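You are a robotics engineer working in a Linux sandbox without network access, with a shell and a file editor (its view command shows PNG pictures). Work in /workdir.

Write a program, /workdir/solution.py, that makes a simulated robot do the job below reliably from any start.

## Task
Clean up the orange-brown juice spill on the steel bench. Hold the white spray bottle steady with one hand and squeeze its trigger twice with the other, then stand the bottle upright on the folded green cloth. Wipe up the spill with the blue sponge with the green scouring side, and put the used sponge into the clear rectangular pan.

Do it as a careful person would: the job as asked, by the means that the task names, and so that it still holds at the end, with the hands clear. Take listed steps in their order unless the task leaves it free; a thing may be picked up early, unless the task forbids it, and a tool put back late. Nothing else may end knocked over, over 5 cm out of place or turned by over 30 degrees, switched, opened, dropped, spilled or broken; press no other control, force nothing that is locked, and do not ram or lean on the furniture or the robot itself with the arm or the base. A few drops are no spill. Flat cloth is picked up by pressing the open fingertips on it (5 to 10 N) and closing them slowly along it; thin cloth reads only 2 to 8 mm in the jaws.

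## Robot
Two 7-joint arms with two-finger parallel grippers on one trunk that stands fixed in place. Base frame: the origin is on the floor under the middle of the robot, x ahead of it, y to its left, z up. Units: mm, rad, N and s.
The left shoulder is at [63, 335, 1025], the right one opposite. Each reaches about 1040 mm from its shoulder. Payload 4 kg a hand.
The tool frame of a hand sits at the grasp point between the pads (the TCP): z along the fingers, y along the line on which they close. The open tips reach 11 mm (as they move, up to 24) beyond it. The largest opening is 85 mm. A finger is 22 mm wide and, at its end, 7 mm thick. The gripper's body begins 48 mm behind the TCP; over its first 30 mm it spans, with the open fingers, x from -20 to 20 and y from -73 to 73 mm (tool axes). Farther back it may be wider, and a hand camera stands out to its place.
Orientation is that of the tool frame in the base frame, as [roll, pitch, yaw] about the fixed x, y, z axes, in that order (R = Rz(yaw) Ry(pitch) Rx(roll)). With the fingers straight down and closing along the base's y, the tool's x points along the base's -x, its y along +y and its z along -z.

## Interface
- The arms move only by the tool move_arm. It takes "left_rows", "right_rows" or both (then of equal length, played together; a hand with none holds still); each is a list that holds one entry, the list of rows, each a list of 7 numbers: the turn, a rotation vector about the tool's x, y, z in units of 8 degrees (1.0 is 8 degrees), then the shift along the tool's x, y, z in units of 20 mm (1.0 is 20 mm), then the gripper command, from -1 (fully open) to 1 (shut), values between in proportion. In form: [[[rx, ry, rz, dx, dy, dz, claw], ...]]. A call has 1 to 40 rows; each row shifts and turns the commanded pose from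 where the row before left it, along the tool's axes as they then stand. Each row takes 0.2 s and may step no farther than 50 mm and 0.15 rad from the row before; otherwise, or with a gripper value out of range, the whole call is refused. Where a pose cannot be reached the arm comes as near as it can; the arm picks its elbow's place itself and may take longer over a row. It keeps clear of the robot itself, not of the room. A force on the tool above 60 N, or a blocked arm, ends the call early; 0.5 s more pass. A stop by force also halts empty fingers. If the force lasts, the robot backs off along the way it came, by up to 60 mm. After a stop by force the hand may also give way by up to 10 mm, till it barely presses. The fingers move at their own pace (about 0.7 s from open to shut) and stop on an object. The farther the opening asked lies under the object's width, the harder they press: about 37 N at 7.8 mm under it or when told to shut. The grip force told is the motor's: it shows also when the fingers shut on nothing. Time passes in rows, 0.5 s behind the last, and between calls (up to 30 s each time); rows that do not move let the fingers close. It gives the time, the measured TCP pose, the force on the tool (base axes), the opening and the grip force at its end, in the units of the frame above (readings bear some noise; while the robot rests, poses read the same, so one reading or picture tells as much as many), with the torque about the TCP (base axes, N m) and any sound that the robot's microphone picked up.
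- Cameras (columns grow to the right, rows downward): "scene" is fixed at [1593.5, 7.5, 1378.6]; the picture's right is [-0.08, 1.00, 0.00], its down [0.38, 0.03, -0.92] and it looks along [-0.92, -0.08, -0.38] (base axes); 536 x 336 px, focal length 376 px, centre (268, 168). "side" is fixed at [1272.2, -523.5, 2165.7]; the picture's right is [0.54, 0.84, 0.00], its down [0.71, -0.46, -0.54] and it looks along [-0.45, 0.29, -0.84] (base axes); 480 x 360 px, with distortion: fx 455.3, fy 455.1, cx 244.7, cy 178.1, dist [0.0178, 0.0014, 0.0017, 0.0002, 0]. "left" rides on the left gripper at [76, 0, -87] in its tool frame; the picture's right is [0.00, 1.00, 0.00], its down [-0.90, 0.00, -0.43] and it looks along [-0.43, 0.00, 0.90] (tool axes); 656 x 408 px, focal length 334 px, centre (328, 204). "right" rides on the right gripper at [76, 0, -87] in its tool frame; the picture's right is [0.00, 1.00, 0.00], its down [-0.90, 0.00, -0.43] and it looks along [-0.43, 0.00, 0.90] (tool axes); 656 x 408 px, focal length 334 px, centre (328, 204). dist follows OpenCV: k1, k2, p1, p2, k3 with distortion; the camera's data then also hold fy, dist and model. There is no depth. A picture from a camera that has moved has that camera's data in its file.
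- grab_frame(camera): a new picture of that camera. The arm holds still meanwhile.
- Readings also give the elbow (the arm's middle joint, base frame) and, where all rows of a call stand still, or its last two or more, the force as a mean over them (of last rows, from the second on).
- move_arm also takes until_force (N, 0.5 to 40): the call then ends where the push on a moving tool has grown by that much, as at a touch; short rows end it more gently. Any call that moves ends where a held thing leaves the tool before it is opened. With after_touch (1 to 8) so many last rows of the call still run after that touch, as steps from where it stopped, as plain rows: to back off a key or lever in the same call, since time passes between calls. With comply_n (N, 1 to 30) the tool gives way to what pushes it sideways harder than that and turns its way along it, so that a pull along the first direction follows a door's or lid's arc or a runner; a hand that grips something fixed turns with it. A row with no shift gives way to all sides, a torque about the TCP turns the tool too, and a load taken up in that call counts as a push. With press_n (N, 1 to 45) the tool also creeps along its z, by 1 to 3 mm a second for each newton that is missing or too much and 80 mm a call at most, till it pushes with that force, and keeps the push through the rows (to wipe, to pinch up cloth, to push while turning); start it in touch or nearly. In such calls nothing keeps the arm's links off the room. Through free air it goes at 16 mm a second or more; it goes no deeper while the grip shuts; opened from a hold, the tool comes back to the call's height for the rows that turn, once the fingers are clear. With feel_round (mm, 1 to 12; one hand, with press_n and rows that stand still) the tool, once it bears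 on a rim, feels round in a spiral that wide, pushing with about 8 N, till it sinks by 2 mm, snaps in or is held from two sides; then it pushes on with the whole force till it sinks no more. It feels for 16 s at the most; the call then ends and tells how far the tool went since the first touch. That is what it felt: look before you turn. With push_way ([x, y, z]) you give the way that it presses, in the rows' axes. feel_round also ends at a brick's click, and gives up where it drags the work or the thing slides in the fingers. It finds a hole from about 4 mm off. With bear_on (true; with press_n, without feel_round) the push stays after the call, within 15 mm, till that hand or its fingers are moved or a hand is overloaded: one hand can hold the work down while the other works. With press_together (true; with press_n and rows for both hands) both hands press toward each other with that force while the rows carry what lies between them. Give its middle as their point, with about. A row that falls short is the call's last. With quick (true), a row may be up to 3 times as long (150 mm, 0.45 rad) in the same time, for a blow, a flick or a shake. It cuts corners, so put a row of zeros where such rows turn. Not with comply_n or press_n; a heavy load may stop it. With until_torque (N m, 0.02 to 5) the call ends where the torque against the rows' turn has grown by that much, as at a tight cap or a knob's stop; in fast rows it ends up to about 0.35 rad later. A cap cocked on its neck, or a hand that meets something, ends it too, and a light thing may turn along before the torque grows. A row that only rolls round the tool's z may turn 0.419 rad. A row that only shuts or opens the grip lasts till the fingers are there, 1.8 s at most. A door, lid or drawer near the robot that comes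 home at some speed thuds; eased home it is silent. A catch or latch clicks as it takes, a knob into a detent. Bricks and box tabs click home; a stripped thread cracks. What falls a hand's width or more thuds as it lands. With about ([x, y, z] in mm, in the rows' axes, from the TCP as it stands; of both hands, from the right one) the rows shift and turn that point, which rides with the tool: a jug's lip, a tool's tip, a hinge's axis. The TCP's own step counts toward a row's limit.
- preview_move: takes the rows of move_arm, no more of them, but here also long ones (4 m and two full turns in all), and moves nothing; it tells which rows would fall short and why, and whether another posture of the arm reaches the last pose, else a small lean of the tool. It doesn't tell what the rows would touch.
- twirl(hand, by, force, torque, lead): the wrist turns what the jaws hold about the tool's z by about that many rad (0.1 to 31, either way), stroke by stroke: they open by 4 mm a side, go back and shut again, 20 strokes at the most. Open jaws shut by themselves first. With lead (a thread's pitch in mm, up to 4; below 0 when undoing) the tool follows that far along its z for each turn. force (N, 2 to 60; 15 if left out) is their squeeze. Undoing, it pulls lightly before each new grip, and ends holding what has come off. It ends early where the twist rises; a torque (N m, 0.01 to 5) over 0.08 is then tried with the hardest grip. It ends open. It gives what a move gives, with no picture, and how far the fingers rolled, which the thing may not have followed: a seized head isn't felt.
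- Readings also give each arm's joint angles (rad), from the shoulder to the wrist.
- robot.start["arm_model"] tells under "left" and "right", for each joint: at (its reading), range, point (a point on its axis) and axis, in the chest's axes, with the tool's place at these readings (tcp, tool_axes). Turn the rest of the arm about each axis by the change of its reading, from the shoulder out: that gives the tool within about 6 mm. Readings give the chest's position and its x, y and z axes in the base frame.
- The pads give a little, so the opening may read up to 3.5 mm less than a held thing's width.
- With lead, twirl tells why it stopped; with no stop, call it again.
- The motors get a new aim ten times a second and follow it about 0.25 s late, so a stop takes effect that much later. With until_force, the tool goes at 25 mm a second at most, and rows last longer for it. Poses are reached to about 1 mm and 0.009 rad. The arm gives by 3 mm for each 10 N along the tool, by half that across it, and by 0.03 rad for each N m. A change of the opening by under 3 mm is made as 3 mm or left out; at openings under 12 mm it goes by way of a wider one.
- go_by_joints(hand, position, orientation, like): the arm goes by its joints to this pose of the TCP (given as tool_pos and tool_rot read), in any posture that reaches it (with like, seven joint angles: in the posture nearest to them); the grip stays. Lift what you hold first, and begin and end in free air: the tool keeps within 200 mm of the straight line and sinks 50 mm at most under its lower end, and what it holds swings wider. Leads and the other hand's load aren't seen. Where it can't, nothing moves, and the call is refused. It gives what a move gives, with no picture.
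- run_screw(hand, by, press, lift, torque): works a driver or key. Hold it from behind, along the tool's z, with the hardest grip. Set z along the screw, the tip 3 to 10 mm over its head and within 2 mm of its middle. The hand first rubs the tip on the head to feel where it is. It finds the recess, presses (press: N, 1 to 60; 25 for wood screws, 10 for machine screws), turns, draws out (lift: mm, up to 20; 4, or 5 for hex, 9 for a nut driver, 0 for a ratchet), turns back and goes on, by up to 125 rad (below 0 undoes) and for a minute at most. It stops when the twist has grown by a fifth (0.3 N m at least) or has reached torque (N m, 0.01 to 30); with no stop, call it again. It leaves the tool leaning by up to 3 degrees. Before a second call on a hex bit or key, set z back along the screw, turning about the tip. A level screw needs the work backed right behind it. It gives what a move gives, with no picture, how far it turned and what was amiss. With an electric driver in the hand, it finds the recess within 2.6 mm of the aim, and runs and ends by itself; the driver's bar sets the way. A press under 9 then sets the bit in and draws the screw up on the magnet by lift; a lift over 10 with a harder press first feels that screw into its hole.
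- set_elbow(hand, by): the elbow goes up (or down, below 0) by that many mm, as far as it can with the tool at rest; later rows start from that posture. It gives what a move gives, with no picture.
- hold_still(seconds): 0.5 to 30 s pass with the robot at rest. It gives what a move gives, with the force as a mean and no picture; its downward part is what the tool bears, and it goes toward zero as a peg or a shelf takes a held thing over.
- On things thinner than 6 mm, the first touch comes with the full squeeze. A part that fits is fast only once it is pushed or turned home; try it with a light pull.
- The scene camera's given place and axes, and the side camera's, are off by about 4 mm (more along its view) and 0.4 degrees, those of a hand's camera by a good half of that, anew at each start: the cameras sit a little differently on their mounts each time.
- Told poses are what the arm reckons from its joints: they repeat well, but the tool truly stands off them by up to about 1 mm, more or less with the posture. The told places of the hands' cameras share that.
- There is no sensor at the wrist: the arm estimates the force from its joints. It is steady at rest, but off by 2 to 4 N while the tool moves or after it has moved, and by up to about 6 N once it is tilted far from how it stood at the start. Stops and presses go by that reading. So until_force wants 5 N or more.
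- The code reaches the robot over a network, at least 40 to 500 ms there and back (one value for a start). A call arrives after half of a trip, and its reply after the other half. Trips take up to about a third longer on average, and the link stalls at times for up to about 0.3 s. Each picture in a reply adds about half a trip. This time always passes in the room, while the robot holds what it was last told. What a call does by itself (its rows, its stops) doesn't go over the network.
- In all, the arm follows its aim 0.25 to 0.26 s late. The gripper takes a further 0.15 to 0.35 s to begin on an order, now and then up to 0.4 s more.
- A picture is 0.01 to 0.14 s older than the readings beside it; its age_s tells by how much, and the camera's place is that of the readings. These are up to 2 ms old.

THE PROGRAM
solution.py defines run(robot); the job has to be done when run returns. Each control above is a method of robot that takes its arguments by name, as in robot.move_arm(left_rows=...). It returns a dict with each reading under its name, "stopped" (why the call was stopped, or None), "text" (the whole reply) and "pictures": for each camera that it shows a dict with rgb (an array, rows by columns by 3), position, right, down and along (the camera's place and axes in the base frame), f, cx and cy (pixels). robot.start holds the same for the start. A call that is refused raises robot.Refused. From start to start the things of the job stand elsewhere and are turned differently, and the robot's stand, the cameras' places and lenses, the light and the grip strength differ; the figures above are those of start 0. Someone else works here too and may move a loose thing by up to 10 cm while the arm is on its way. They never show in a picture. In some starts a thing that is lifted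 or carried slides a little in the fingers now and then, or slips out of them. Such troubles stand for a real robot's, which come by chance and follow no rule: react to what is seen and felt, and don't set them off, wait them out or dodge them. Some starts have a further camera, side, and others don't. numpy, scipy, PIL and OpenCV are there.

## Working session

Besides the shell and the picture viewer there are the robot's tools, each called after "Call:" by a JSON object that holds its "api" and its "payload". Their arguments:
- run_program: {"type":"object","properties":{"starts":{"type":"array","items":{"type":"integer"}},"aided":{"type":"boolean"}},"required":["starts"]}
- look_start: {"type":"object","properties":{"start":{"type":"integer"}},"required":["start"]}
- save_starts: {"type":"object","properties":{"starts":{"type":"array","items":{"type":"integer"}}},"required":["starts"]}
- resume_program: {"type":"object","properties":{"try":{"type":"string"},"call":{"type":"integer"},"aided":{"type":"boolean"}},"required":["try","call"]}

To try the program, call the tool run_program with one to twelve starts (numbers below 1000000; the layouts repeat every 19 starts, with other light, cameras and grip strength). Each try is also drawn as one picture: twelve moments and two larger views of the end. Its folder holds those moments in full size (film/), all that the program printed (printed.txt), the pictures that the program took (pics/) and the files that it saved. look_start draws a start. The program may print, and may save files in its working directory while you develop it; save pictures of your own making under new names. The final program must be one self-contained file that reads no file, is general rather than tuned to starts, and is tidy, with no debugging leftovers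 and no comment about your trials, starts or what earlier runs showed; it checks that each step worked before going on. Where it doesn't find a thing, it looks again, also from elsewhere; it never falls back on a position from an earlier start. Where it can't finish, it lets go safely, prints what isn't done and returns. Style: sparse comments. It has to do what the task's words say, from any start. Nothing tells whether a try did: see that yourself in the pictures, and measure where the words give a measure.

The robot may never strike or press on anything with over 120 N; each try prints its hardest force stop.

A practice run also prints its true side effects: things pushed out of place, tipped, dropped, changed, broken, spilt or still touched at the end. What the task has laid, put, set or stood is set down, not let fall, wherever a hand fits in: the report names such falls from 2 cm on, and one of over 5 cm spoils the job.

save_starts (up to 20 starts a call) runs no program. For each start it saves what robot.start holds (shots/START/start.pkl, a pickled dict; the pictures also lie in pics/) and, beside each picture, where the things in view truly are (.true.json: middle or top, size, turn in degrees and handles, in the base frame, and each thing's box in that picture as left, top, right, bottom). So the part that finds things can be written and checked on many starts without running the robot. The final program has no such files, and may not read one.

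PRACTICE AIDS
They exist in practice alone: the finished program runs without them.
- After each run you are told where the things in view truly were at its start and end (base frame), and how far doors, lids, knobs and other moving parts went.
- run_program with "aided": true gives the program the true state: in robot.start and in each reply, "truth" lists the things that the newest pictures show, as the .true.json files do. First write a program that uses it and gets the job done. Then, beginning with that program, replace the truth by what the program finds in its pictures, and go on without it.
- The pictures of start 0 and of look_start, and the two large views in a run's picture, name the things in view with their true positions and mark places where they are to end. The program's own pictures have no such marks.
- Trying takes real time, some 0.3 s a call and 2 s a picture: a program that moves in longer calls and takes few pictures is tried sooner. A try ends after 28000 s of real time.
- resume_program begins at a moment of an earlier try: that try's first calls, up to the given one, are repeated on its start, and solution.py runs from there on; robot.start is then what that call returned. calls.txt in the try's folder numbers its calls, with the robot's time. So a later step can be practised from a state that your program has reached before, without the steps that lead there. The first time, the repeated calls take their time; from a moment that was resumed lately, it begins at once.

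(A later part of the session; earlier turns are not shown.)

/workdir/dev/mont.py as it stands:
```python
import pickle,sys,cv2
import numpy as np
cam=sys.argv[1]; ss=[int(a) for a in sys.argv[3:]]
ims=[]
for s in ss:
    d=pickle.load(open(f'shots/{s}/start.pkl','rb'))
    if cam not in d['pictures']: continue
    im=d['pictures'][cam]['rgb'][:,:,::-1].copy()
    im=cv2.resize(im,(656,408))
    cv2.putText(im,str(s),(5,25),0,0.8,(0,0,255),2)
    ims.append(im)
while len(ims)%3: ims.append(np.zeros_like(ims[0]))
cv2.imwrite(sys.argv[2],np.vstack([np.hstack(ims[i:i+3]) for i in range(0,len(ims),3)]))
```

View /workdir/dev/m1.png

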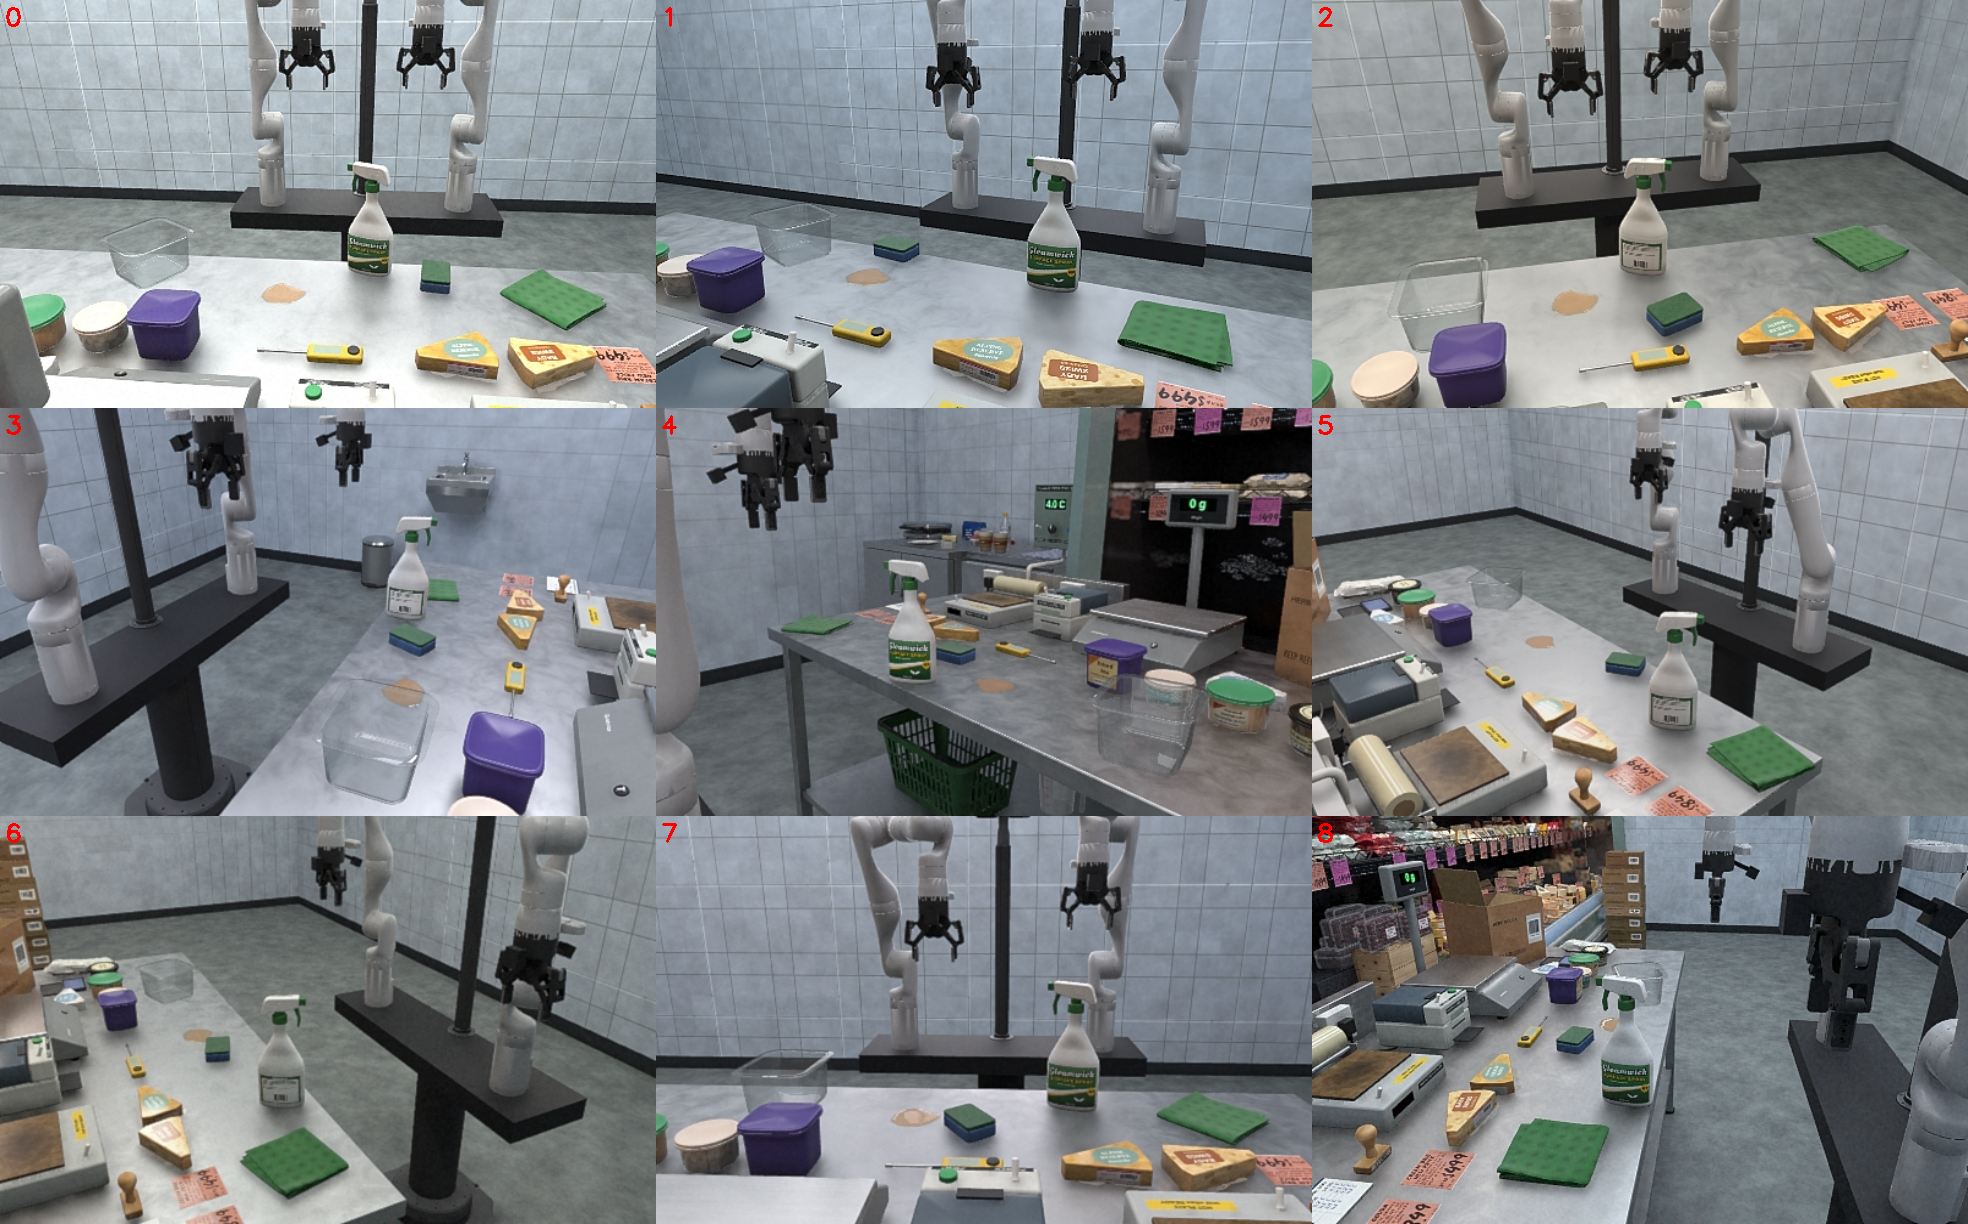

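View /workdir/dev/m2.png

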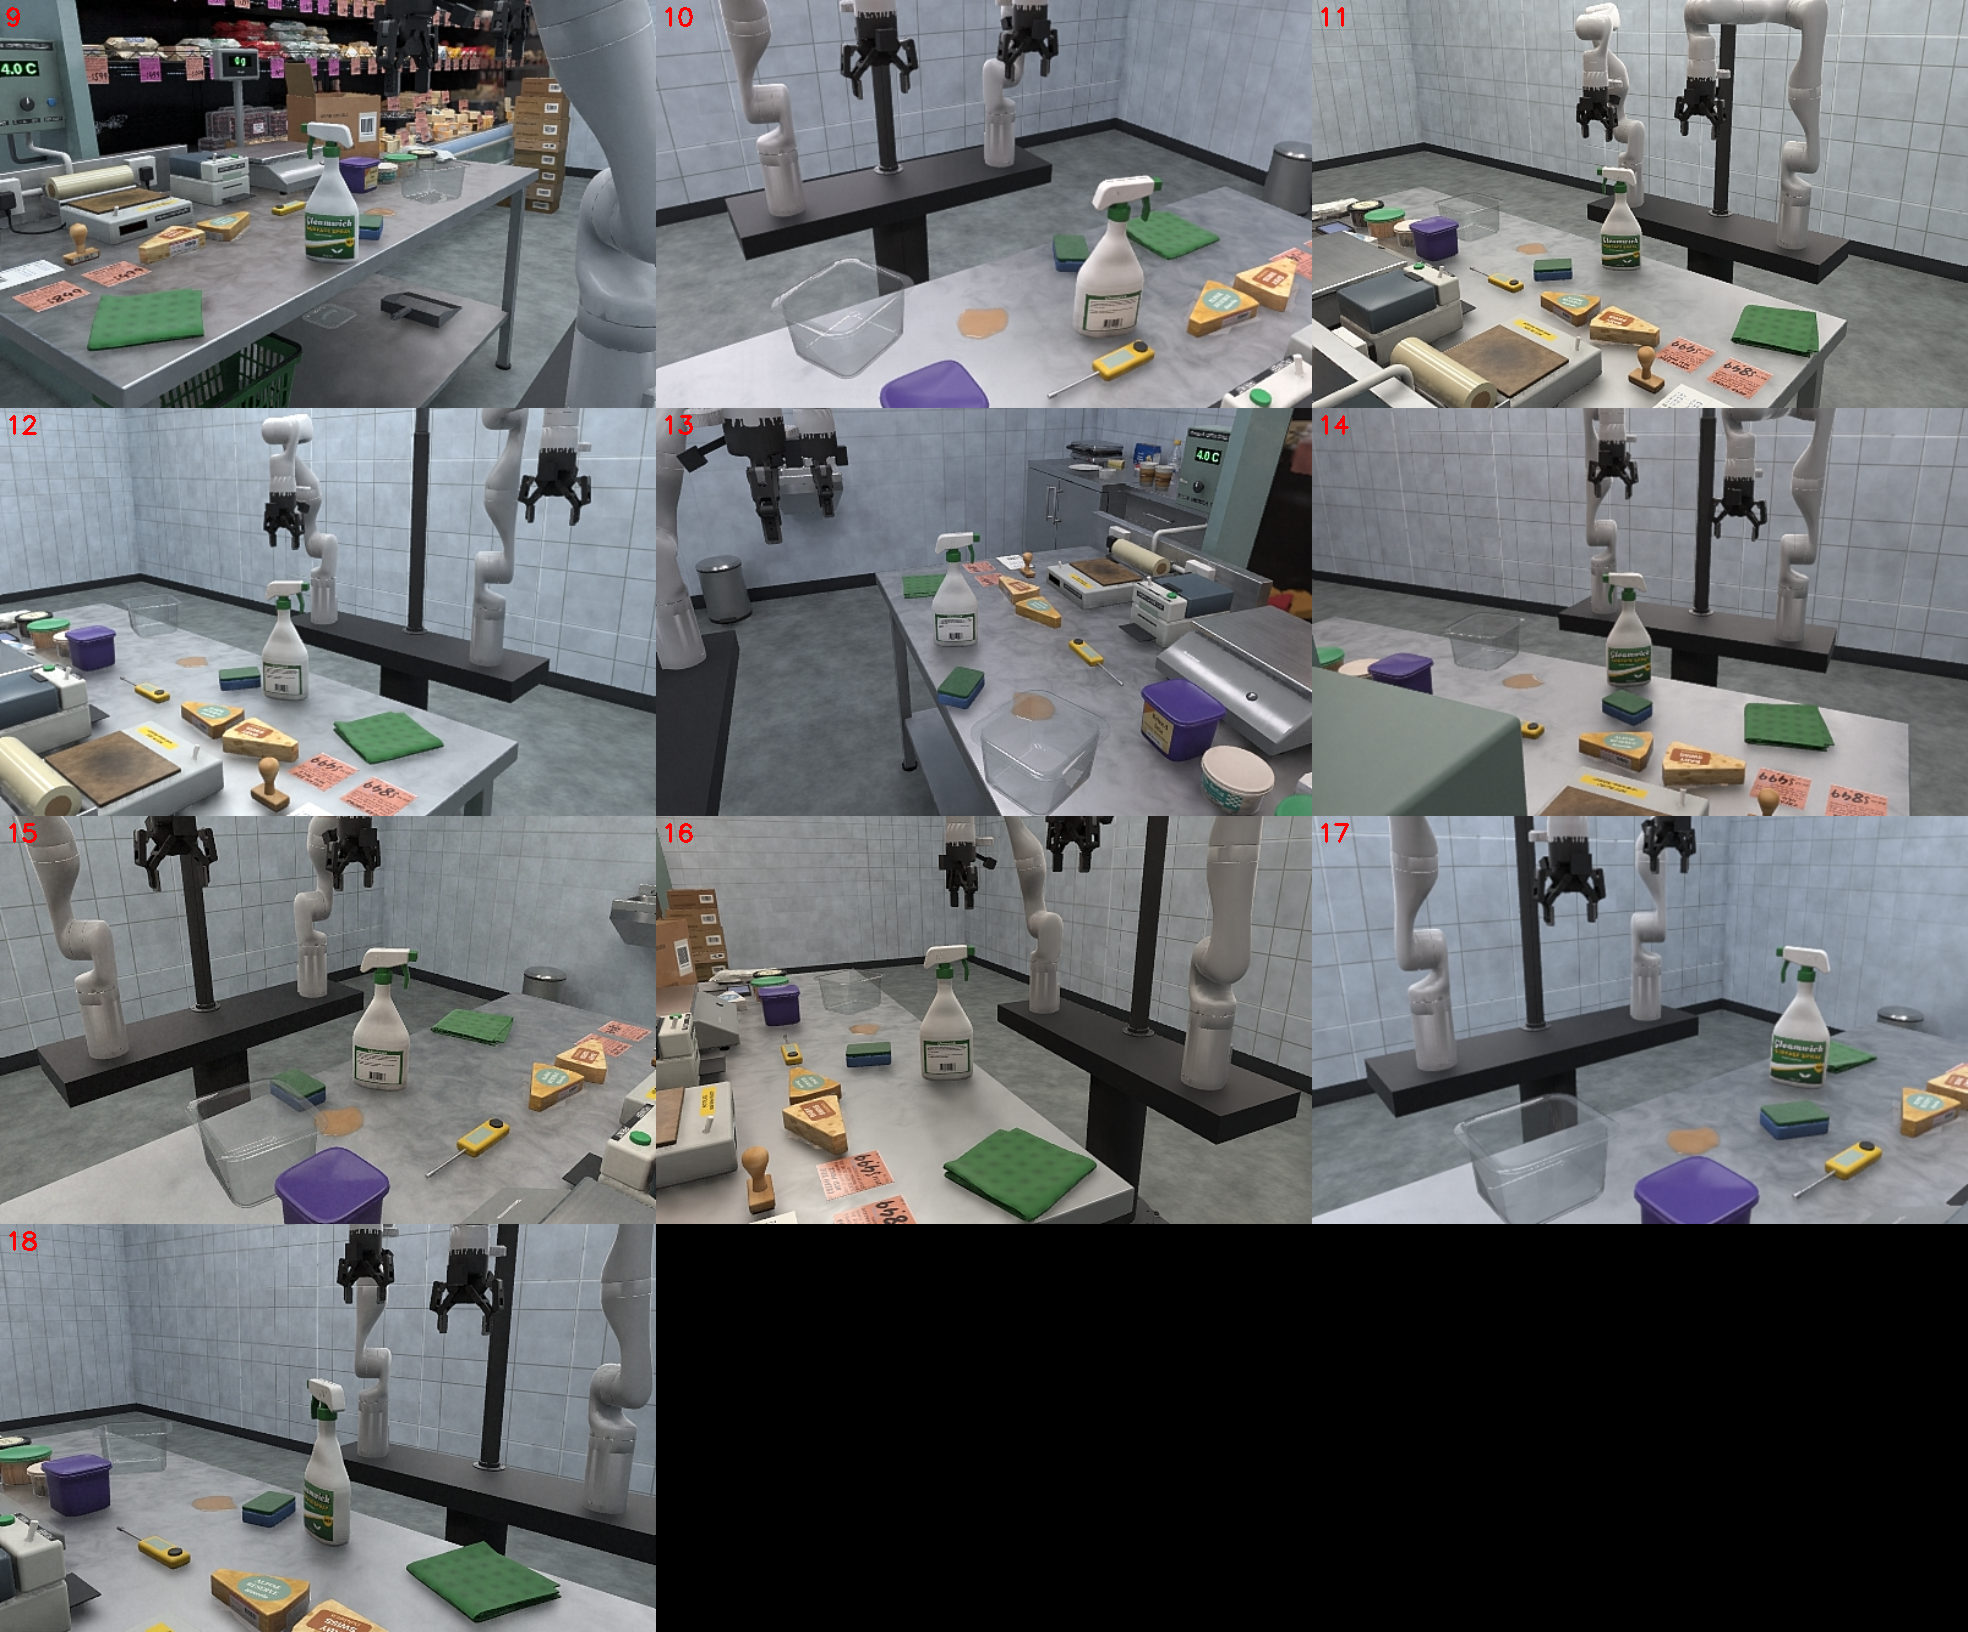

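```bash
cd /workdir; python3 dev/mont.py left dev/m1.png 0 1 2 3 4 5 6 7 8 10 12 17; python3 dev/mont.py side dev/m2.png 0 1 2 3 4 5 6 7 8 9 10 11; python3 -c "
import pickle,cv2,numpy as np
ims=[]
for s,b in [(1,(270,110,390,260)),(10,(330,130,450,280)),(15,(250,90,370,240)),(18,(215,115,335,265))]:
    d=pickle.load(open(f'shots/{s}/start.pkl','rb'))
    im=d['pictures']['scene']['rgb'][b[1]:b[3],b[0]:b[2],::-1]
    ims.append(cv2.resize(im,None,fx=4,fy=4,interpolation=cv2.INTER_CUBIC))
cv2.imwrite('dev/m3.png',np.hstack(ims))
"
```

```text
(no output)
```

View /workdir/dev/m1.png

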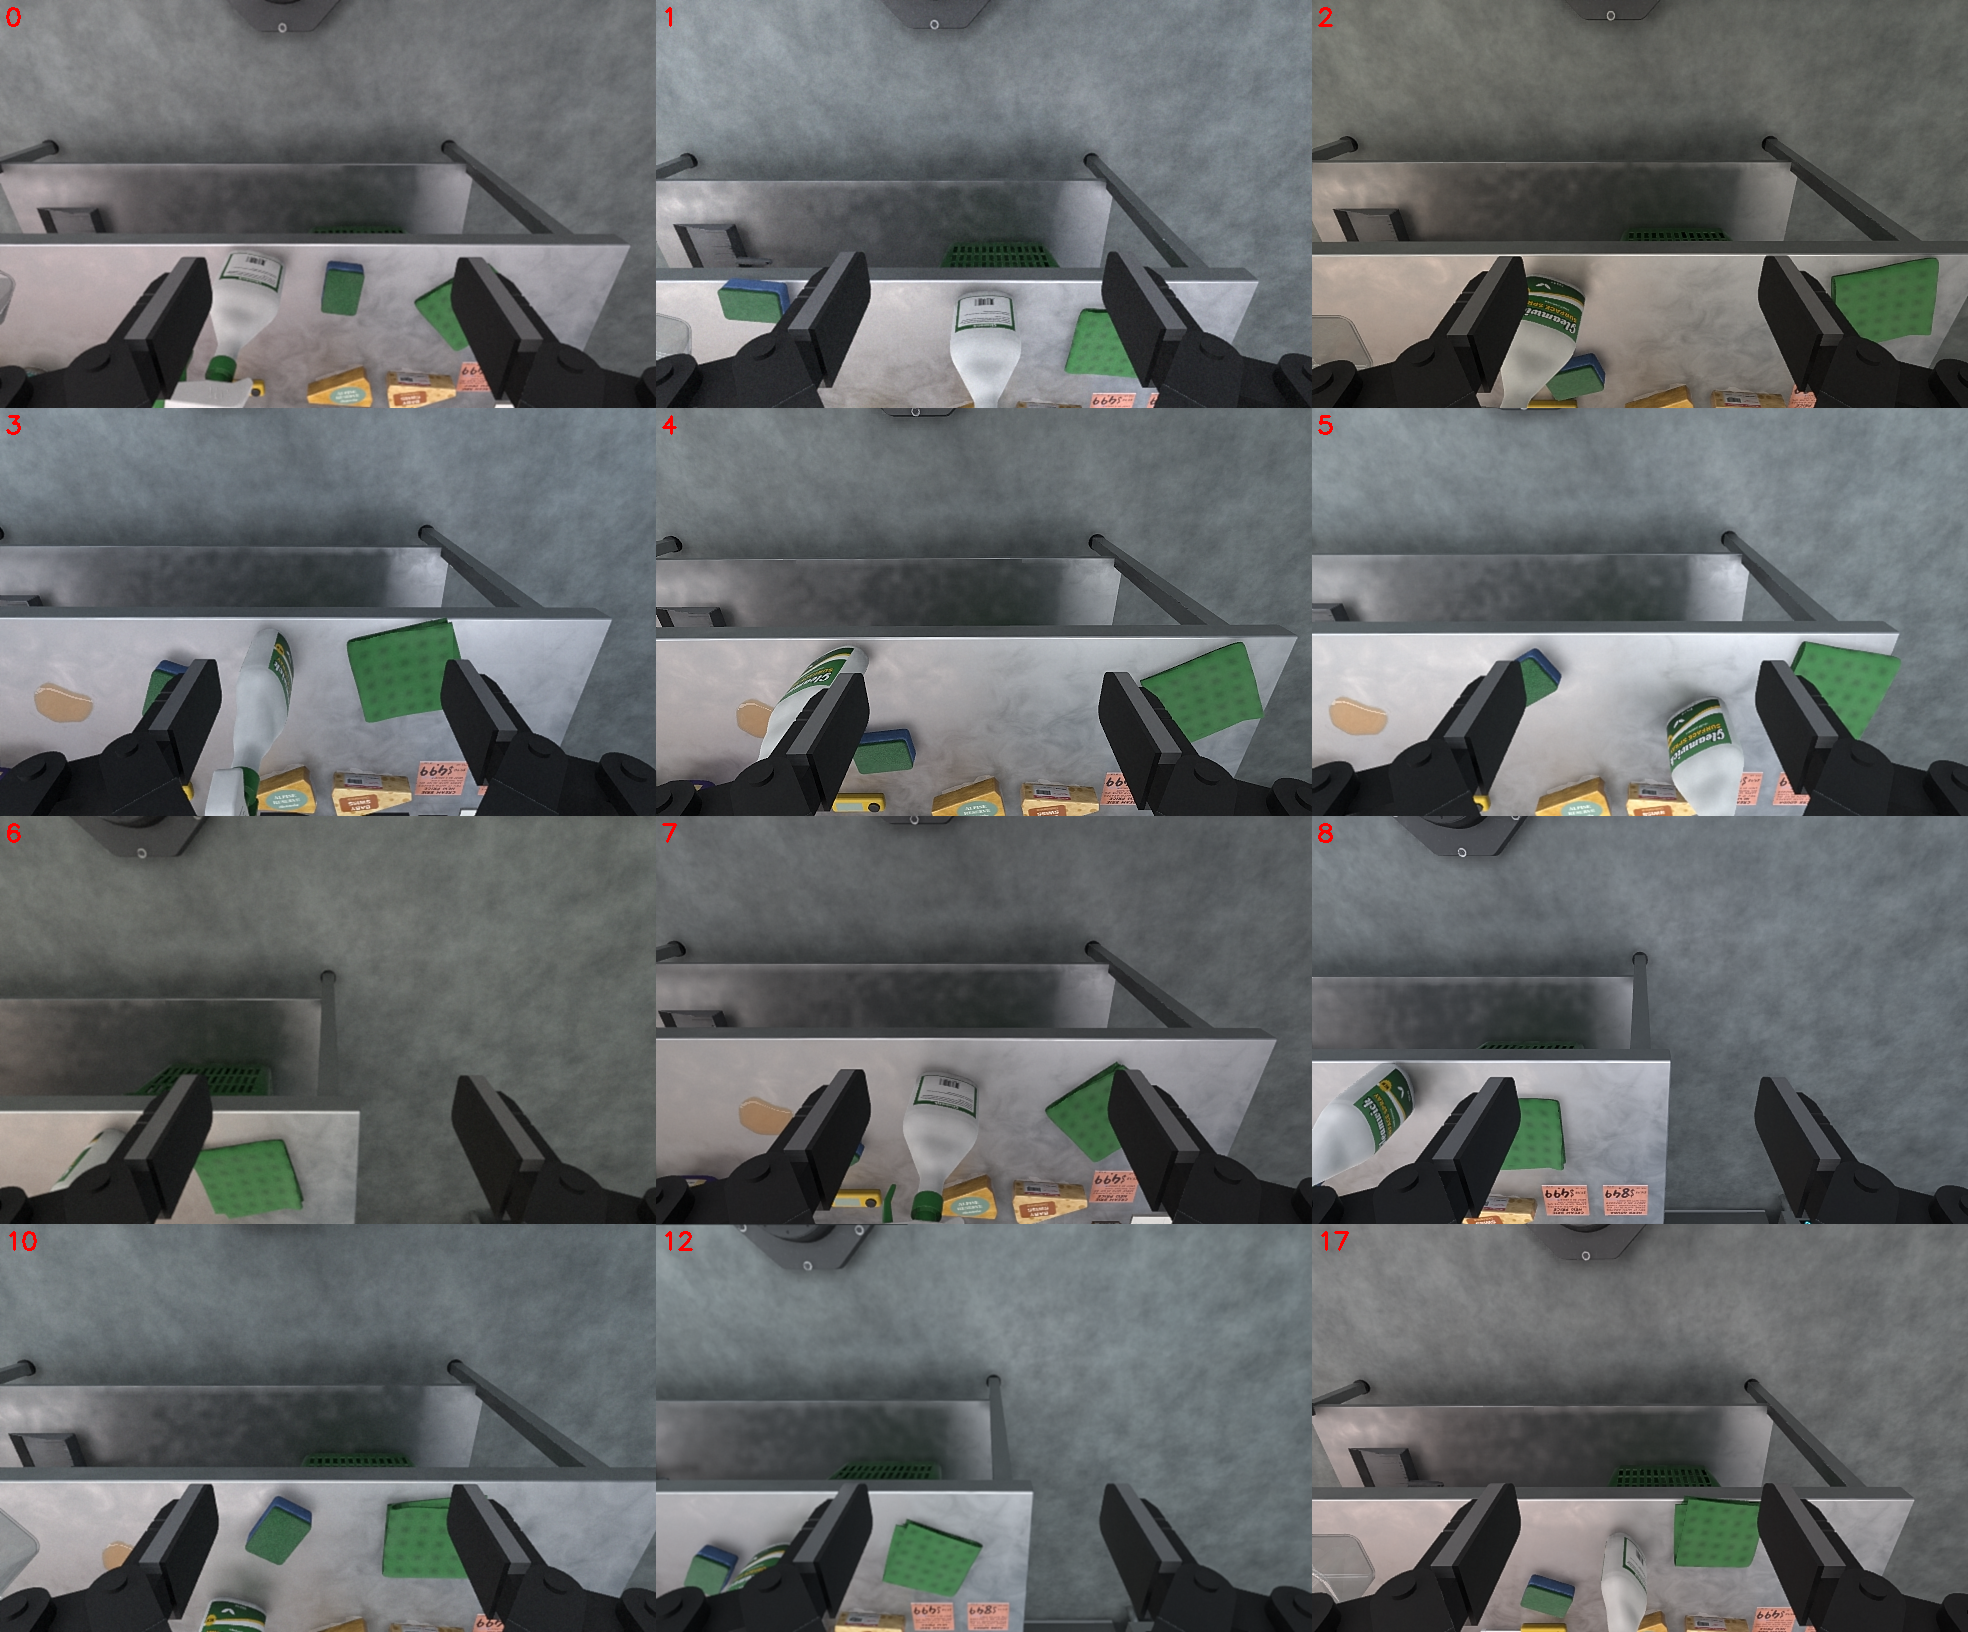

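View /workdir/dev/m3.png

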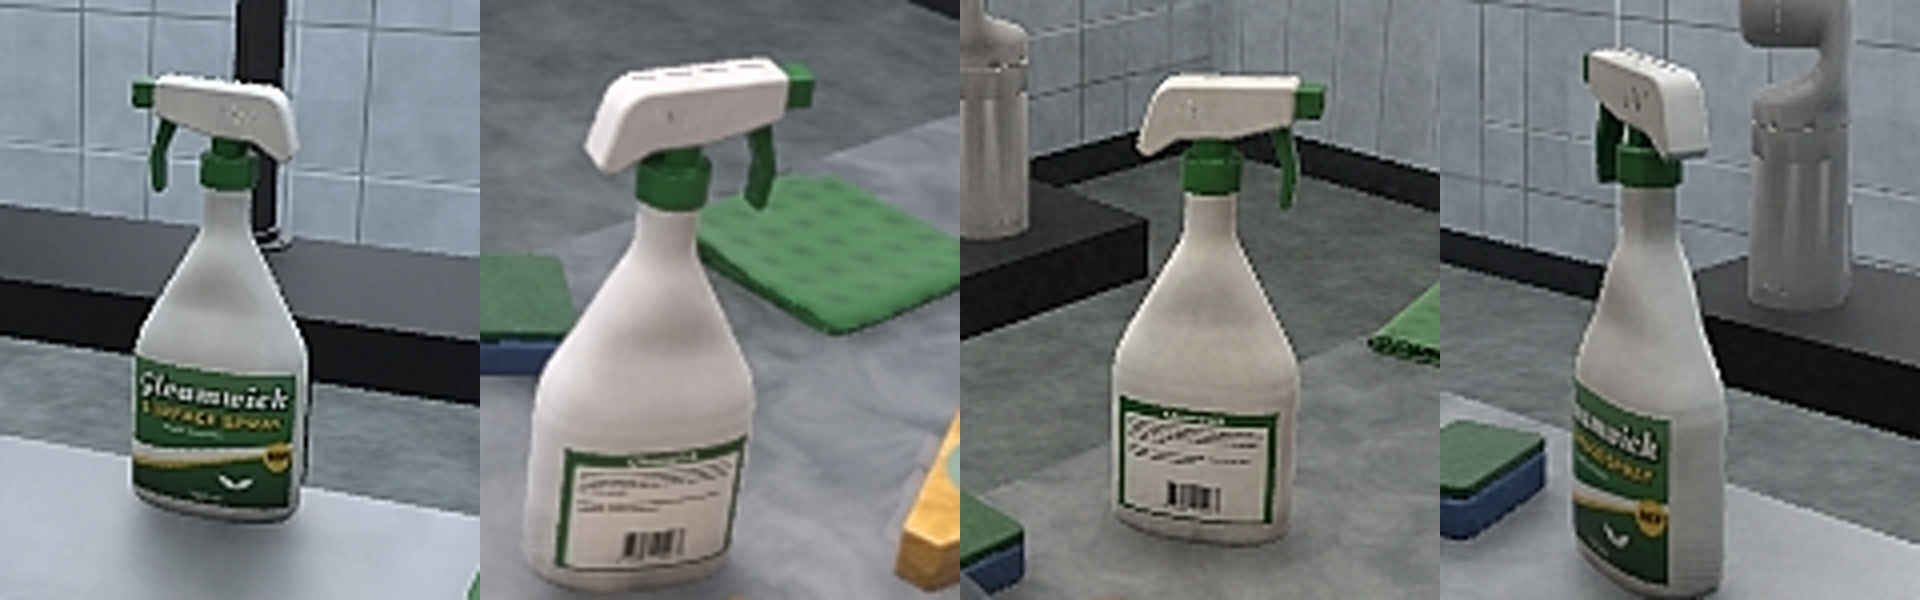

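```bash
cd /workdir; cat > dev/base.py <<'E'
import math, pickle
import numpy as np, cv2
from scipy.spatial.transform import Rotation as Rot

def unit(v):
    v=np.asarray(v,float); return v/np.linalg.norm(v)
def hv(a): return np.array([math.cos(a),math.sin(a),0.])
UP=np.array([0,0,1.])
def tool(head,pitch,roll=0.):
    z=hv(head)*math.cos(pitch)-UP*math.sin(pitch)
    x=hv(head)*math.sin(pitch)+UP*math.cos(pitch)
    return np.column_stack([x,np.cross(z,x),z])@Rot.from_rotvec([0,0,roll]).as_matrix()
D=math.radians
class Bot:
    def __init__(s,robot):
        s.r=robot; s.last=robot.start; s.claw={'left':-1,'right':-1}; s.n=0
    def pose(s,h):
        return np.array(s.last[h+'_tool_pos']),Rot.from_euler('xyz',s.last[h+'_tool_rot']).as_matrix()
    def rows(s,h,way,step=40,turn=0.13):
        p,R=s.pose(h); out=[]
        for q,Q in way:
            rv=Rot.from_matrix(R.T@Q).as_rotvec()
            n=max(1,math.ceil(max(np.linalg.norm(q-p)/step,np.linalg.norm(rv)/turn)))
            d=(q-p)/n
            for i in range(n):
                out.append([*(rv/n/D(8)),*(R.T@d/20),s.claw[h]])
                R=R@Rot.from_rotvec(rv/n).as_matrix()
            p=np.array(q,float)
        return [[float(v) for v in r] for r in out]
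    def play(s,h,rows,**k):
        for i in range(0,len(rows),40):
            s.last=s.r.move_arm(**{h+'_rows':[rows[i:i+40]]},**k)
            if s.last['stopped']: print('STOP',s.last['stopped']); break
        return s.last
    def go(s,h,p,R,step=40,turn=0.13,**k):
        p=np.array(p,float)
        s.play(h,s.rows(h,[(p,R)],step,turn),**k)
        s.rep(h,p,R)
    def rep(s,h,p=None,R=None):
        q,Q=s.pose(h); L=s.last
        e='' if p is None else f"err {np.round(q-p,1)} {np.linalg.norm(Rot.from_matrix(R.T@Q).as_rotvec()):.3f}"
        print(f"t{L['t']} {h} {q} {e} F{L[h+'_contact_force']} M{L[h+'_moment']} w{L[h+'_gripper_width']} g{L[h+'_grasp_force']} j{np.round(L[h+'_joint angles'],2)} el{L[h+'_elbow']}",L.get('sound',''))
    def grip(s,h,w,n=1):
        s.claw[h]=float(np.clip(1-2*w/85,-1,1))
        s.play(h,[[0,0,0,0,0,0,s.claw[h]]]*n); s.rep(h)
    def snap(s,c,tag=''):
        r=s.r.grab_frame(camera=c); p=r['pictures'][c]
        pickle.dump({'pic':p,'cam':c,'truth':r.get('truth'),'read':{k:v for k,v in s.last.items() if k not in('pictures',)}},open(f'snap_{s.n:02d}_{c}{tag}.pkl','wb')); s.n+=1
        return p
    def flip(s,h):
        s.play(h,[[0,0,(-1 if h=='left' else 1)*math.pi/8/D(8),0,0,0,s.claw[h]]]*8); s.rep(h)
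E
cat > dev/e1.py <<'E'
def run(robot):
    b=Bot(robot)
    print(robot.start['truth'])
    T={t['name']:t for t in robot.start['truth']} if isinstance(robot.start['truth'],list) else {t['name']:t for t in robot.start['truth']['things']}
    b.go('left',[400,300,1220],b.pose('left')[1]); print(b.last['text']); print(list(b.last.keys()), list(b.last.get('pictures',{}).keys()))
    b.go('right',[400,-300,1220],b.pose('right')[1])
    b.flip('left'); b.flip('right')
    b.go('left',[650,280,1200],tool(0,D(65)))
    b.go('right',[650,-280,1200],tool(0,D(65)))
    b.snap('left'); b.snap('right'); b.snap('scene')
    c=np.array(T['returns pan']['centre'])
    b.go('right',[c[0]-60,c[1],1020],tool(0,D(65))); b.snap('right')
    b.go('right',[c[0]-160,c[1],1000],tool(0,D(40))); b.snap('right')
    b.go('right',[650,-170,980],tool(0,D(65))); b.snap('right')
    b.go('right',[500,-350,1200],tool(0,D(65)))
    B=T['spray bottle']; c=np.array(B['centre']); a=D(B['yaw']+180)
    side=a+D(90)
    b.go('left',[450,280,1200],tool(0,D(45)))
    for h,dist,z,pitch in [(side,140,1080,0),(side,70,985,-10),(side,110,900,0),(side-D(40),100,1000,0),(a+D(20),110,1000,0),(a,110,1000,0),(a,150,920,5),(a,60,1150,50)]:
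        p=c-hv(h)*dist; p[2]=z
        b.go('left',p,tool(h,D(pitch))); b.snap('left')
    b.snap('scene')
    r=robot.preview_move(left_rows=[[[0,0,0,0,0,-2,-1],[0,0,0,0,0,30,-1]]]); print({k:v for k,v in r.items() if k!='pictures'})
E
cat dev/base.py dev/e1.py > solution.py
```

```text
(no output)
```

Call:
{"api": "run_program", "payload": {"starts": [1], "aided": true}}

```text
start 1: the program ran to its end; ended at 46 s after 35 calls; force stops 0; side effects: sponge was laid on the spill, not wiped over it; picture: runs/002_start1/film.png
truly, at the start (base frame, mm): spray bottle middle [676.0, 152.0, 935.0], turned 92.0 degrees; spray bottle trigger middle [678.0, 116.0, 1025.0], turned to -0.0 degrees (shut 0.0, open 20.0); folded cleaning cloth middle [772.0, 398.0, 810.0], turned 176.0 degrees; sponge middle [659.0, -231.0, 816.0]; returns pan middle [749.0, -454.0, 850.0], turned -111.0 degrees
truly, at the end (base frame, mm): spray bottle middle [676.0, 152.0, 935.0], turned 92.0 degrees; spray bottle trigger middle [678.0, 116.0, 1025.0], turned to -0.0 degrees (shut 0.0, open 20.0); folded cleaning cloth middle [772.0, 398.0, 810.0], turned 176.0 degrees; sponge middle [659.0, -231.0, 816.0]; returns pan middle [749.0, -454.0, 850.0], turned -111.0 degrees; fresh cut baby swiss wedge middle [978.0, 291.0, 818.0], turned -80.0 degrees; fresh cut alpine reserve wedge middle [982.0, 119.0, 816.0], turned 100.0 degrees; spare price tag middle [960.0, 420.0, 801.0], turned -90.0 degrees
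truly, parts that move: spray bottle trigger turns from 0 (shut) to 20 (open) degrees: -0 at the start, -0 to -0 on the way, -0 at the end; thermometer button slides from 0 (shut) to 3 (open) mm: -0 at the start, -0 to -0 on the way, -0 at the end
 -2.19 -0.98  2.32 -0.74 -2.04 -2.52] el[367.1, 182.1, 777.0] 
t42.7 left [ 625.3  242.4 1000.7] err [ -9.5 -11.6   0.7] 0.143 F[-1.1, -0.4, -1.3] M[-0.33, 0.12, 0.27] w85.3 g0.0 j[-3.06 -2.18 -0.79  1.84 -1.16 -2.05 -2.5 ] el[401.0, 294.9, 780.0] 
t43.7 left [ 626.8  241.8 1000.4] err [-45.4 -20.1   0.4] 0.483 F[-0.8, -0.7, -0.7] M[-0.27, 0.21, 0.26] w85.3 g0.1 j[-3.06 -2.18 -0.79  1.83 -1.16 -2.05 -2.49] el[400.9, 295.0, 781.0] 
t44.8 left [628.4 241.4 998. ] err [-42.4 -60.5  78. ] 0.487 F[0.1, -0.5, -1.5] M[-0.33, 0.18, 0.17] w85.3 g0.0 j[-3.06 -2.18 -0.8   1.81 -1.17 -2.05 -2.48] el[399.9, 294.9, 779.0] 
t45.8 left [628.8 240.6 999.4] err [ -45.1   28.6 -150.6] 0.990 F[0.3, -1.9, -1.4] M[-0.29, 0.08, 0.09] w85.3 g0.0 j[-3.06 -2.17 -0.79  1.81 -1.16 -2.05 -2.48] el[401.8, 295.1, 782.1] 
{'stopped': None, 'text': 'left hand would fall short: row 1, 2 (row 1: joint 1, 2, 6 at its end (1 is at the shoulder); short by 39.0 mm and 0.0 rad; no clear posture reaches the last pose from here)', 'left hand would fall short': 'row 1, 2 (row 1: joint 1, 2, 6 at its end (1 is at the shoulder); short by 39.0 mm and 0.0 rad; no clear posture reaches the last pose from here)', 'truth': [{'name': 'spray bottle', 'centre': [676.0, 152.0, 935.0], 'size': [111.0, 58.0, 270.0], 'yaw': 92.0, 'tilt': 0, 'foot_top_z': [800.0, 1070.0]}, {'name': 'spray bottle trigger', 'centre': [678.0, 116.0, 1025.0], 'handles': [[678.0, 109.0, 1020.0]], 'moves': 'turns', 'axis': [1.0, 0.04, 0.0], 'pivot': [677.0, 120.0, 1048.0], 'now': -0.0, 'shut_open': [0.0, 20.0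]}, {'name': 'folded cleaning cloth', 'centre': [772.0, 398.0, 810.0], 'size': [161.0, 168.0, 20.0], 'yaw': 176.0, 'tilt': 0, 'foot_top_z': [799.0, 821.0]}, {'name': 'sponge', 'centre': [659.0, -231.0, 816.0], 'corners': [[694.0, -190.0, 829.0], [634.0, -183.0, 803.0], [624.0, -272.0, 803.0], [684.0, -279.0, 803.0]], 'top_z': 832.0}, {'name': 'returns pan', 'centre': [749.0, -454.0, 850.0], 'size': [176.0, 162.0, 100.0], 'yaw': -111.0, 'tilt': 0, 'foot_top_z': [800.0, 900.0]}, {'name': 'fresh cut baby swiss wedge', 'centre': [978.0, 291.0, 818.0], 'size': [140.0, 95.0, 36.0], 'yaw': -80.0, 'tilt': 0, 'foot_top_z': [800.0, 836.0]}, {'name': 'fresh cut alpine reserve wedge', 'centre': [982.0, 119.0, 816.0], 'size': [135.0, 95.0, 32.0], 'yaw': 100.0, 'tilt': 0, 'foot_top_z': [800.0, 832.0]}, {'name': 'spare price tag', 'centre': [960.0, 420.0, 801.0], 'size': [88.0, 90.0, 2.0], 'yaw': -90.0, 'tilt': 0, 'foot_top_z': [800.0, 802.0]}]}
```

```bash
cd /workdir; ls runs runs/002_start1 runs/002_start1/pics | head -70; cut -c1-330 runs/002_start1/printed.txt | tail -n +2; cat runs/002_start1/calls.txt | cut -c1-150 | head -40
```

```text
runs:
002_start1

runs/002_start1:
calls.txt
film
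film.png
pics
printed.txt
snap_00_left.pkl
snap_01_right.pkl
snap_02_scene.pkl
snap_03_right.pkl
snap_04_right.pkl
snap_05_right.pkl
snap_06_left.pkl
snap_07_left.pkl
snap_08_left.pkl
snap_09_left.pkl
snap_10_left.pkl
snap_11_left.pkl
snap_12_left.pkl
snap_13_left.pkl
snap_14_scene.pkl
solution.py

runs/002_start1/pics:
000_left.json
000_left.png
000_right.json
000_right.png
000_scene.json
000_scene.png
000_side.json
000_side.png
009_left.json
009_left.png
010_right.json
010_right.png
011_scene.json
011_scene.png
013_right.json
013_right.png
016_right.json
016_right.png
018_right.json
018_right.png
024_left.json
024_left.png
026_left.json
026_left.png
028_left.json
028_left.png
031_left.json
031_left.png
033_left.json
033_left.png
035_left.json
035_left.png
037_left.json
037_left.png
039_left.json
039_left.png
041_scene.json
041_scene.png
t1.8 left [ 399.7  300.6 1220.6] err [-0.3  0.6  0.6] 0.003 F[-0.3, -0.6, -0.3] M[0.08, -0.14, -0.06] w85.3 g0.0 j[-0.1   0.1  -0.21  1.2   0.02  1.85  3.04] el[99.9, 340.0, 1444.0] 
t: 1.8
left_tool_pos: [399.7, 300.6, 1220.6]
left_tool_rot: [-3.138, 0.0, 3.141]
left_contact_force: [-0.3, -0.6, -0.3]
left_moment: [0.08, -0.14, -0.06]
left_gripper_width: 85.3
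left_grasp_force: 0.0
left_joint angles: [-0.099, 0.099, -0.209, 1.196, 0.019, 1.847, 3.039]
left_elbow: [99.9, 340.0, 1444.0]
right_tool_pos: [417.9, -191.4, 1141.9]
right_tool_rot: [-3.142, 0.0, -3.142]
right_contact_force: [0.1, -0.3, 0.1]
right_moment: [0.04, 0.08, 0.01]
right_gripper_width: 85.3
right_grasp_force: 0.1
right_joint angles: [-0.161, 0.225, -0.693, 1.349, 0.143, 1.618, 2.628]
right_elbow: [147.9, -350.9, 1436.1]
left joints allow a turn about the tool's z of: [0.0, -6.109]
chest position: [-0.0, 0.0, 1024.9]
chest axes: [[1.0, 0.0, 0.0], [0.0, 1.0, 0.0], [0.0, 0.0, 1.0]]
['stopped', 'text', 't', 'left_tool_pos', 'left_tool_rot', 'left_contact_force', 'left_moment', 'left_gripper_width', 'left_grasp_force', 'left_joint angles', 'left_elbow', 'right_tool_pos', 'right_tool_rot', 'right_contact_force', 'right_moment', 'right_gripper_width', 'right_grasp_force', 'right_joint angles', 'right_elbow', "
t3.4 right [ 400.  -299.5 1220. ] err [0.  0.5 0. ] 0.002 F[-0.7, -1.9, -0.2] M[0.29, 0.02, -0.09] w85.3 g0.1 j[-0.41  0.13 -0.6   1.19  0.07  1.85  2.98] el[102.9, -356.1, 1443.0] 
t7.2 left [ 400.2  300.  1220.2]  F[0.7, -0.6, -0.3] M[0.06, 0.02, 0.13] w85.3 g0.0 j[ 0.25  0.09  0.19  1.21 -0.02  1.85 -0.06] el[99.1, 326.0, 1444.1] 
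t11.0 right [ 400.2 -299.3 1219.7]  F[-1.0, 0.3, -0.1] M[-0.01, -0.18, -0.01] w85.3 g0.2 j[ 0.38  0.09  0.35  1.21 -0.03  1.85 -0.05] el[98.1, -321.0, 1444.0] 
t13.1 left [ 650.1  279.8 1200.5] err [ 0.1 -0.2  0.5] 0.006 F[0.6, -0.6, -1.3] M[0.04, 0.21, 0.12] w85.3 g0.0 j[ 0.22  0.37  0.19  1.   -0.04  1.34 -0.05] el[212.1, 302.0, 1416.0] 
t15.9 right [ 648.8 -279.3 1201.4] err [-1.2  0.7  1.4] 0.003 F[-1.3, -1.6, -0.5] M[0.19, -0.08, 0.07] w85.3 g0.0 j[ 0.32  0.38  0.37  1.   -0.14  1.35 -0.  ] el[211.0, -286.0, 1415.1] 
t18.5 right [ 690.5 -454.3 1019.2] err [ 1.5 -0.3 -0.8] 0.003 F[-1.3, -0.3, 0.1] M[-0.01, -0.05, -0.02] w85.3 g0.2 j[-0.08  0.54  0.29  1.33 -0.35  0.9   0.46] el[275.1, -352.0, 1386.2] 
t22.1 right [ 589.6 -454.6  999.9] err [ 0.6 -0.6 -0.1] 0.006 F[-1.3, -0.3, -1.2] M[-0.1, -0.12, -0.02] w85.3 g0.0 j[-1.27  0.55 -1.19  2.12 -1.17 -0.24  1.63] el[114.0, -536.8, 1387.0] 
t25.9 right [ 649.7 -170.3  978.4] err [-0.3 -0.3 -1.6] 0.006 F[-1.4, -1.4, 0.1] M[0.13, -0.04, 0.08] w85.3 g0.1 j[-0.25  0.74 -1.06  1.49 -2.1  -1.04  2.11] el[327.9, -406.1, 1340.1] 
t28.5 right [ 499.  -349.9 1200.4] err [-1.   0.1  0.4] 0.005 F[-0.5, -0.1, -0.2] M[0.11, 0.12, -0.1] w85.3 g0.0 j[-1.26  0.44 -1.83  1.44 -2.5  -1.4   2.65] el[100.1, -498.8, 1408.0] 
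t30.2 left [ 450.   279.9 1199.7] err [ 0.  -0.1 -0.3] 0.007 F[0.5, 0.4, -3.5] M[0.23, -0.14, 0.11] w85.3 g0.0 j[ 0.35 -0.34  0.04  1.92  0.32  0.81 -0.44] el[-67.9, 382.0, 1422.1] 
t34.5 left [ 535.2  147.  1079.2] err [-0.9 -0.1 -0.8] 0.007 F[1.1, 0.0, -2.6] M[0.13, 0.06, 0.29] w85.3 g0.0 j[-1.57 -0.8  -2.    2.45 -0.57 -0.93 -0.45] el[47.1, 25.0, 1315.0] 
t36.1 left [606.3 149.4 985.8] err [ 0.3 -0.2  0.8] 0.008 F[-0.2, -0.9, -2.7] M[0.1, -0.02, 0.39] w85.3 g0.0 j[-1.87 -1.31 -2.21  2.26 -0.78 -1.2  -0.75] el[164.0, -65.0, 1127.2] 
t37.5 left [564.9 148.3 900.1] err [-1.2  0.1  0.1] 0.008 F[1.4, -0.6, -2.5] M[0.16, -0.04, 0.45] w85.3 g0.1 j[-1.83 -1.36 -2.35  2.33 -0.78 -1.18 -0.8 ] el[149.0, -72.8, 1108.0] 
t40.9 left [597.6 213.4 999.2] err [ 0.4 -0.2 -0.8] 0.005 F[-0.6, -0.7, -2.5] M[-0.25, -0.12, 0.06] w85.3 g0.0 j[-2.72 -2.19 -0.98  2.32 -0.74 -2.04 -2.52] el[367.1, 182.1, 777.0] 
t42.7 left [ 625.3  242.4 1000.7] err [ -9.5 -11.6   0.7] 0.143 F[-1.1, -0.4, -1.3] M[-0.33, 0.12, 0.27] w85.3 g0.0 j[-3.06 -2.18 -0.79  1.84 -1.16 -2.05 -2.5 ] el[401.0, 294.9, 780.0] 
t43.7 left [ 626.8  241.8 1000.4] err [-45.4 -20.1   0.4] 0.483 F[-0.8, -0.7, -0.7] M[-0.27, 0.21, 0.26] w85.3 g0.1 j[-3.06 -2.18 -0.79  1.83 -1.16 -2.05 -2.49] el[400.9, 295.0, 781.0] 
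t44.8 left [628.4 241.4 998. ] err [-42.4 -60.5  78. ] 0.487 F[0.1, -0.5, -1.5] M[-0.33, 0.18, 0.17] w85.3 g0.0 j[-3.06 -2.18 -0.8   1.81 -1.17 -2.05 -2.48] el[399.9, 294.9, 779.0] 
t45.8 left [628.8 240.6 999.4] err [ -45.1   28.6 -150.6] 0.990 F[0.3, -1.9, -1.4] M[-0.29, 0.08, 0.09] w85.3 g0.0 j[-3.06 -2.17 -0.79  1.81 -1.16 -2.05 -2.48] el[401.8, 295.1, 782.1] 
{'stopped': None, 'text': 'left hand would fall short: row 1, 2 (row 1: joint 1, 2, 6 at its end (1 is at the shoulder); short by 39.0 mm and 0.0 rad; no clear posture reaches the last pose from here)', 'left hand would fall short': 'row 1, 2 (row 1: joint 1, 2, 6 at its end (1 is at the shoulder); short by 39.0 mm and 0.0 rad; 
1 1.8 s move_arm
2 3.4 s move_arm
3 7.2 s move_arm
4 11.0 s move_arm
5 13.1 s move_arm
6 15.9 s move_arm
7 16.0 s grab_frame
8 16.2 s grab_frame
9 16.4 s grab_frame
10 18.5 s move_arm
11 18.6 s grab_frame
12 22.1 s move_arm
13 22.3 s grab_frame
14 25.9 s move_arm
15 26.0 s grab_frame
16 28.5 s move_arm
17 30.2 s move_arm
18 34.5 s move_arm
19 34.6 s grab_frame
20 36.1 s move_arm
21 36.2 s grab_frame
22 37.5 s move_arm
23 37.6 s grab_frame
24 40.9 s move_arm
25 41.0 s grab_frame
26 42.7 s move_arm
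27 42.8 s grab_frame
28 43.7 s move_arm
29 43.9 s grab_frame
30 44.8 s move_arm
31 44.9 s grab_frame
32 45.8 s move_arm
33 45.9 s grab_frame
34 46.1 s grab_frame
35 46.3 s preview_move
```

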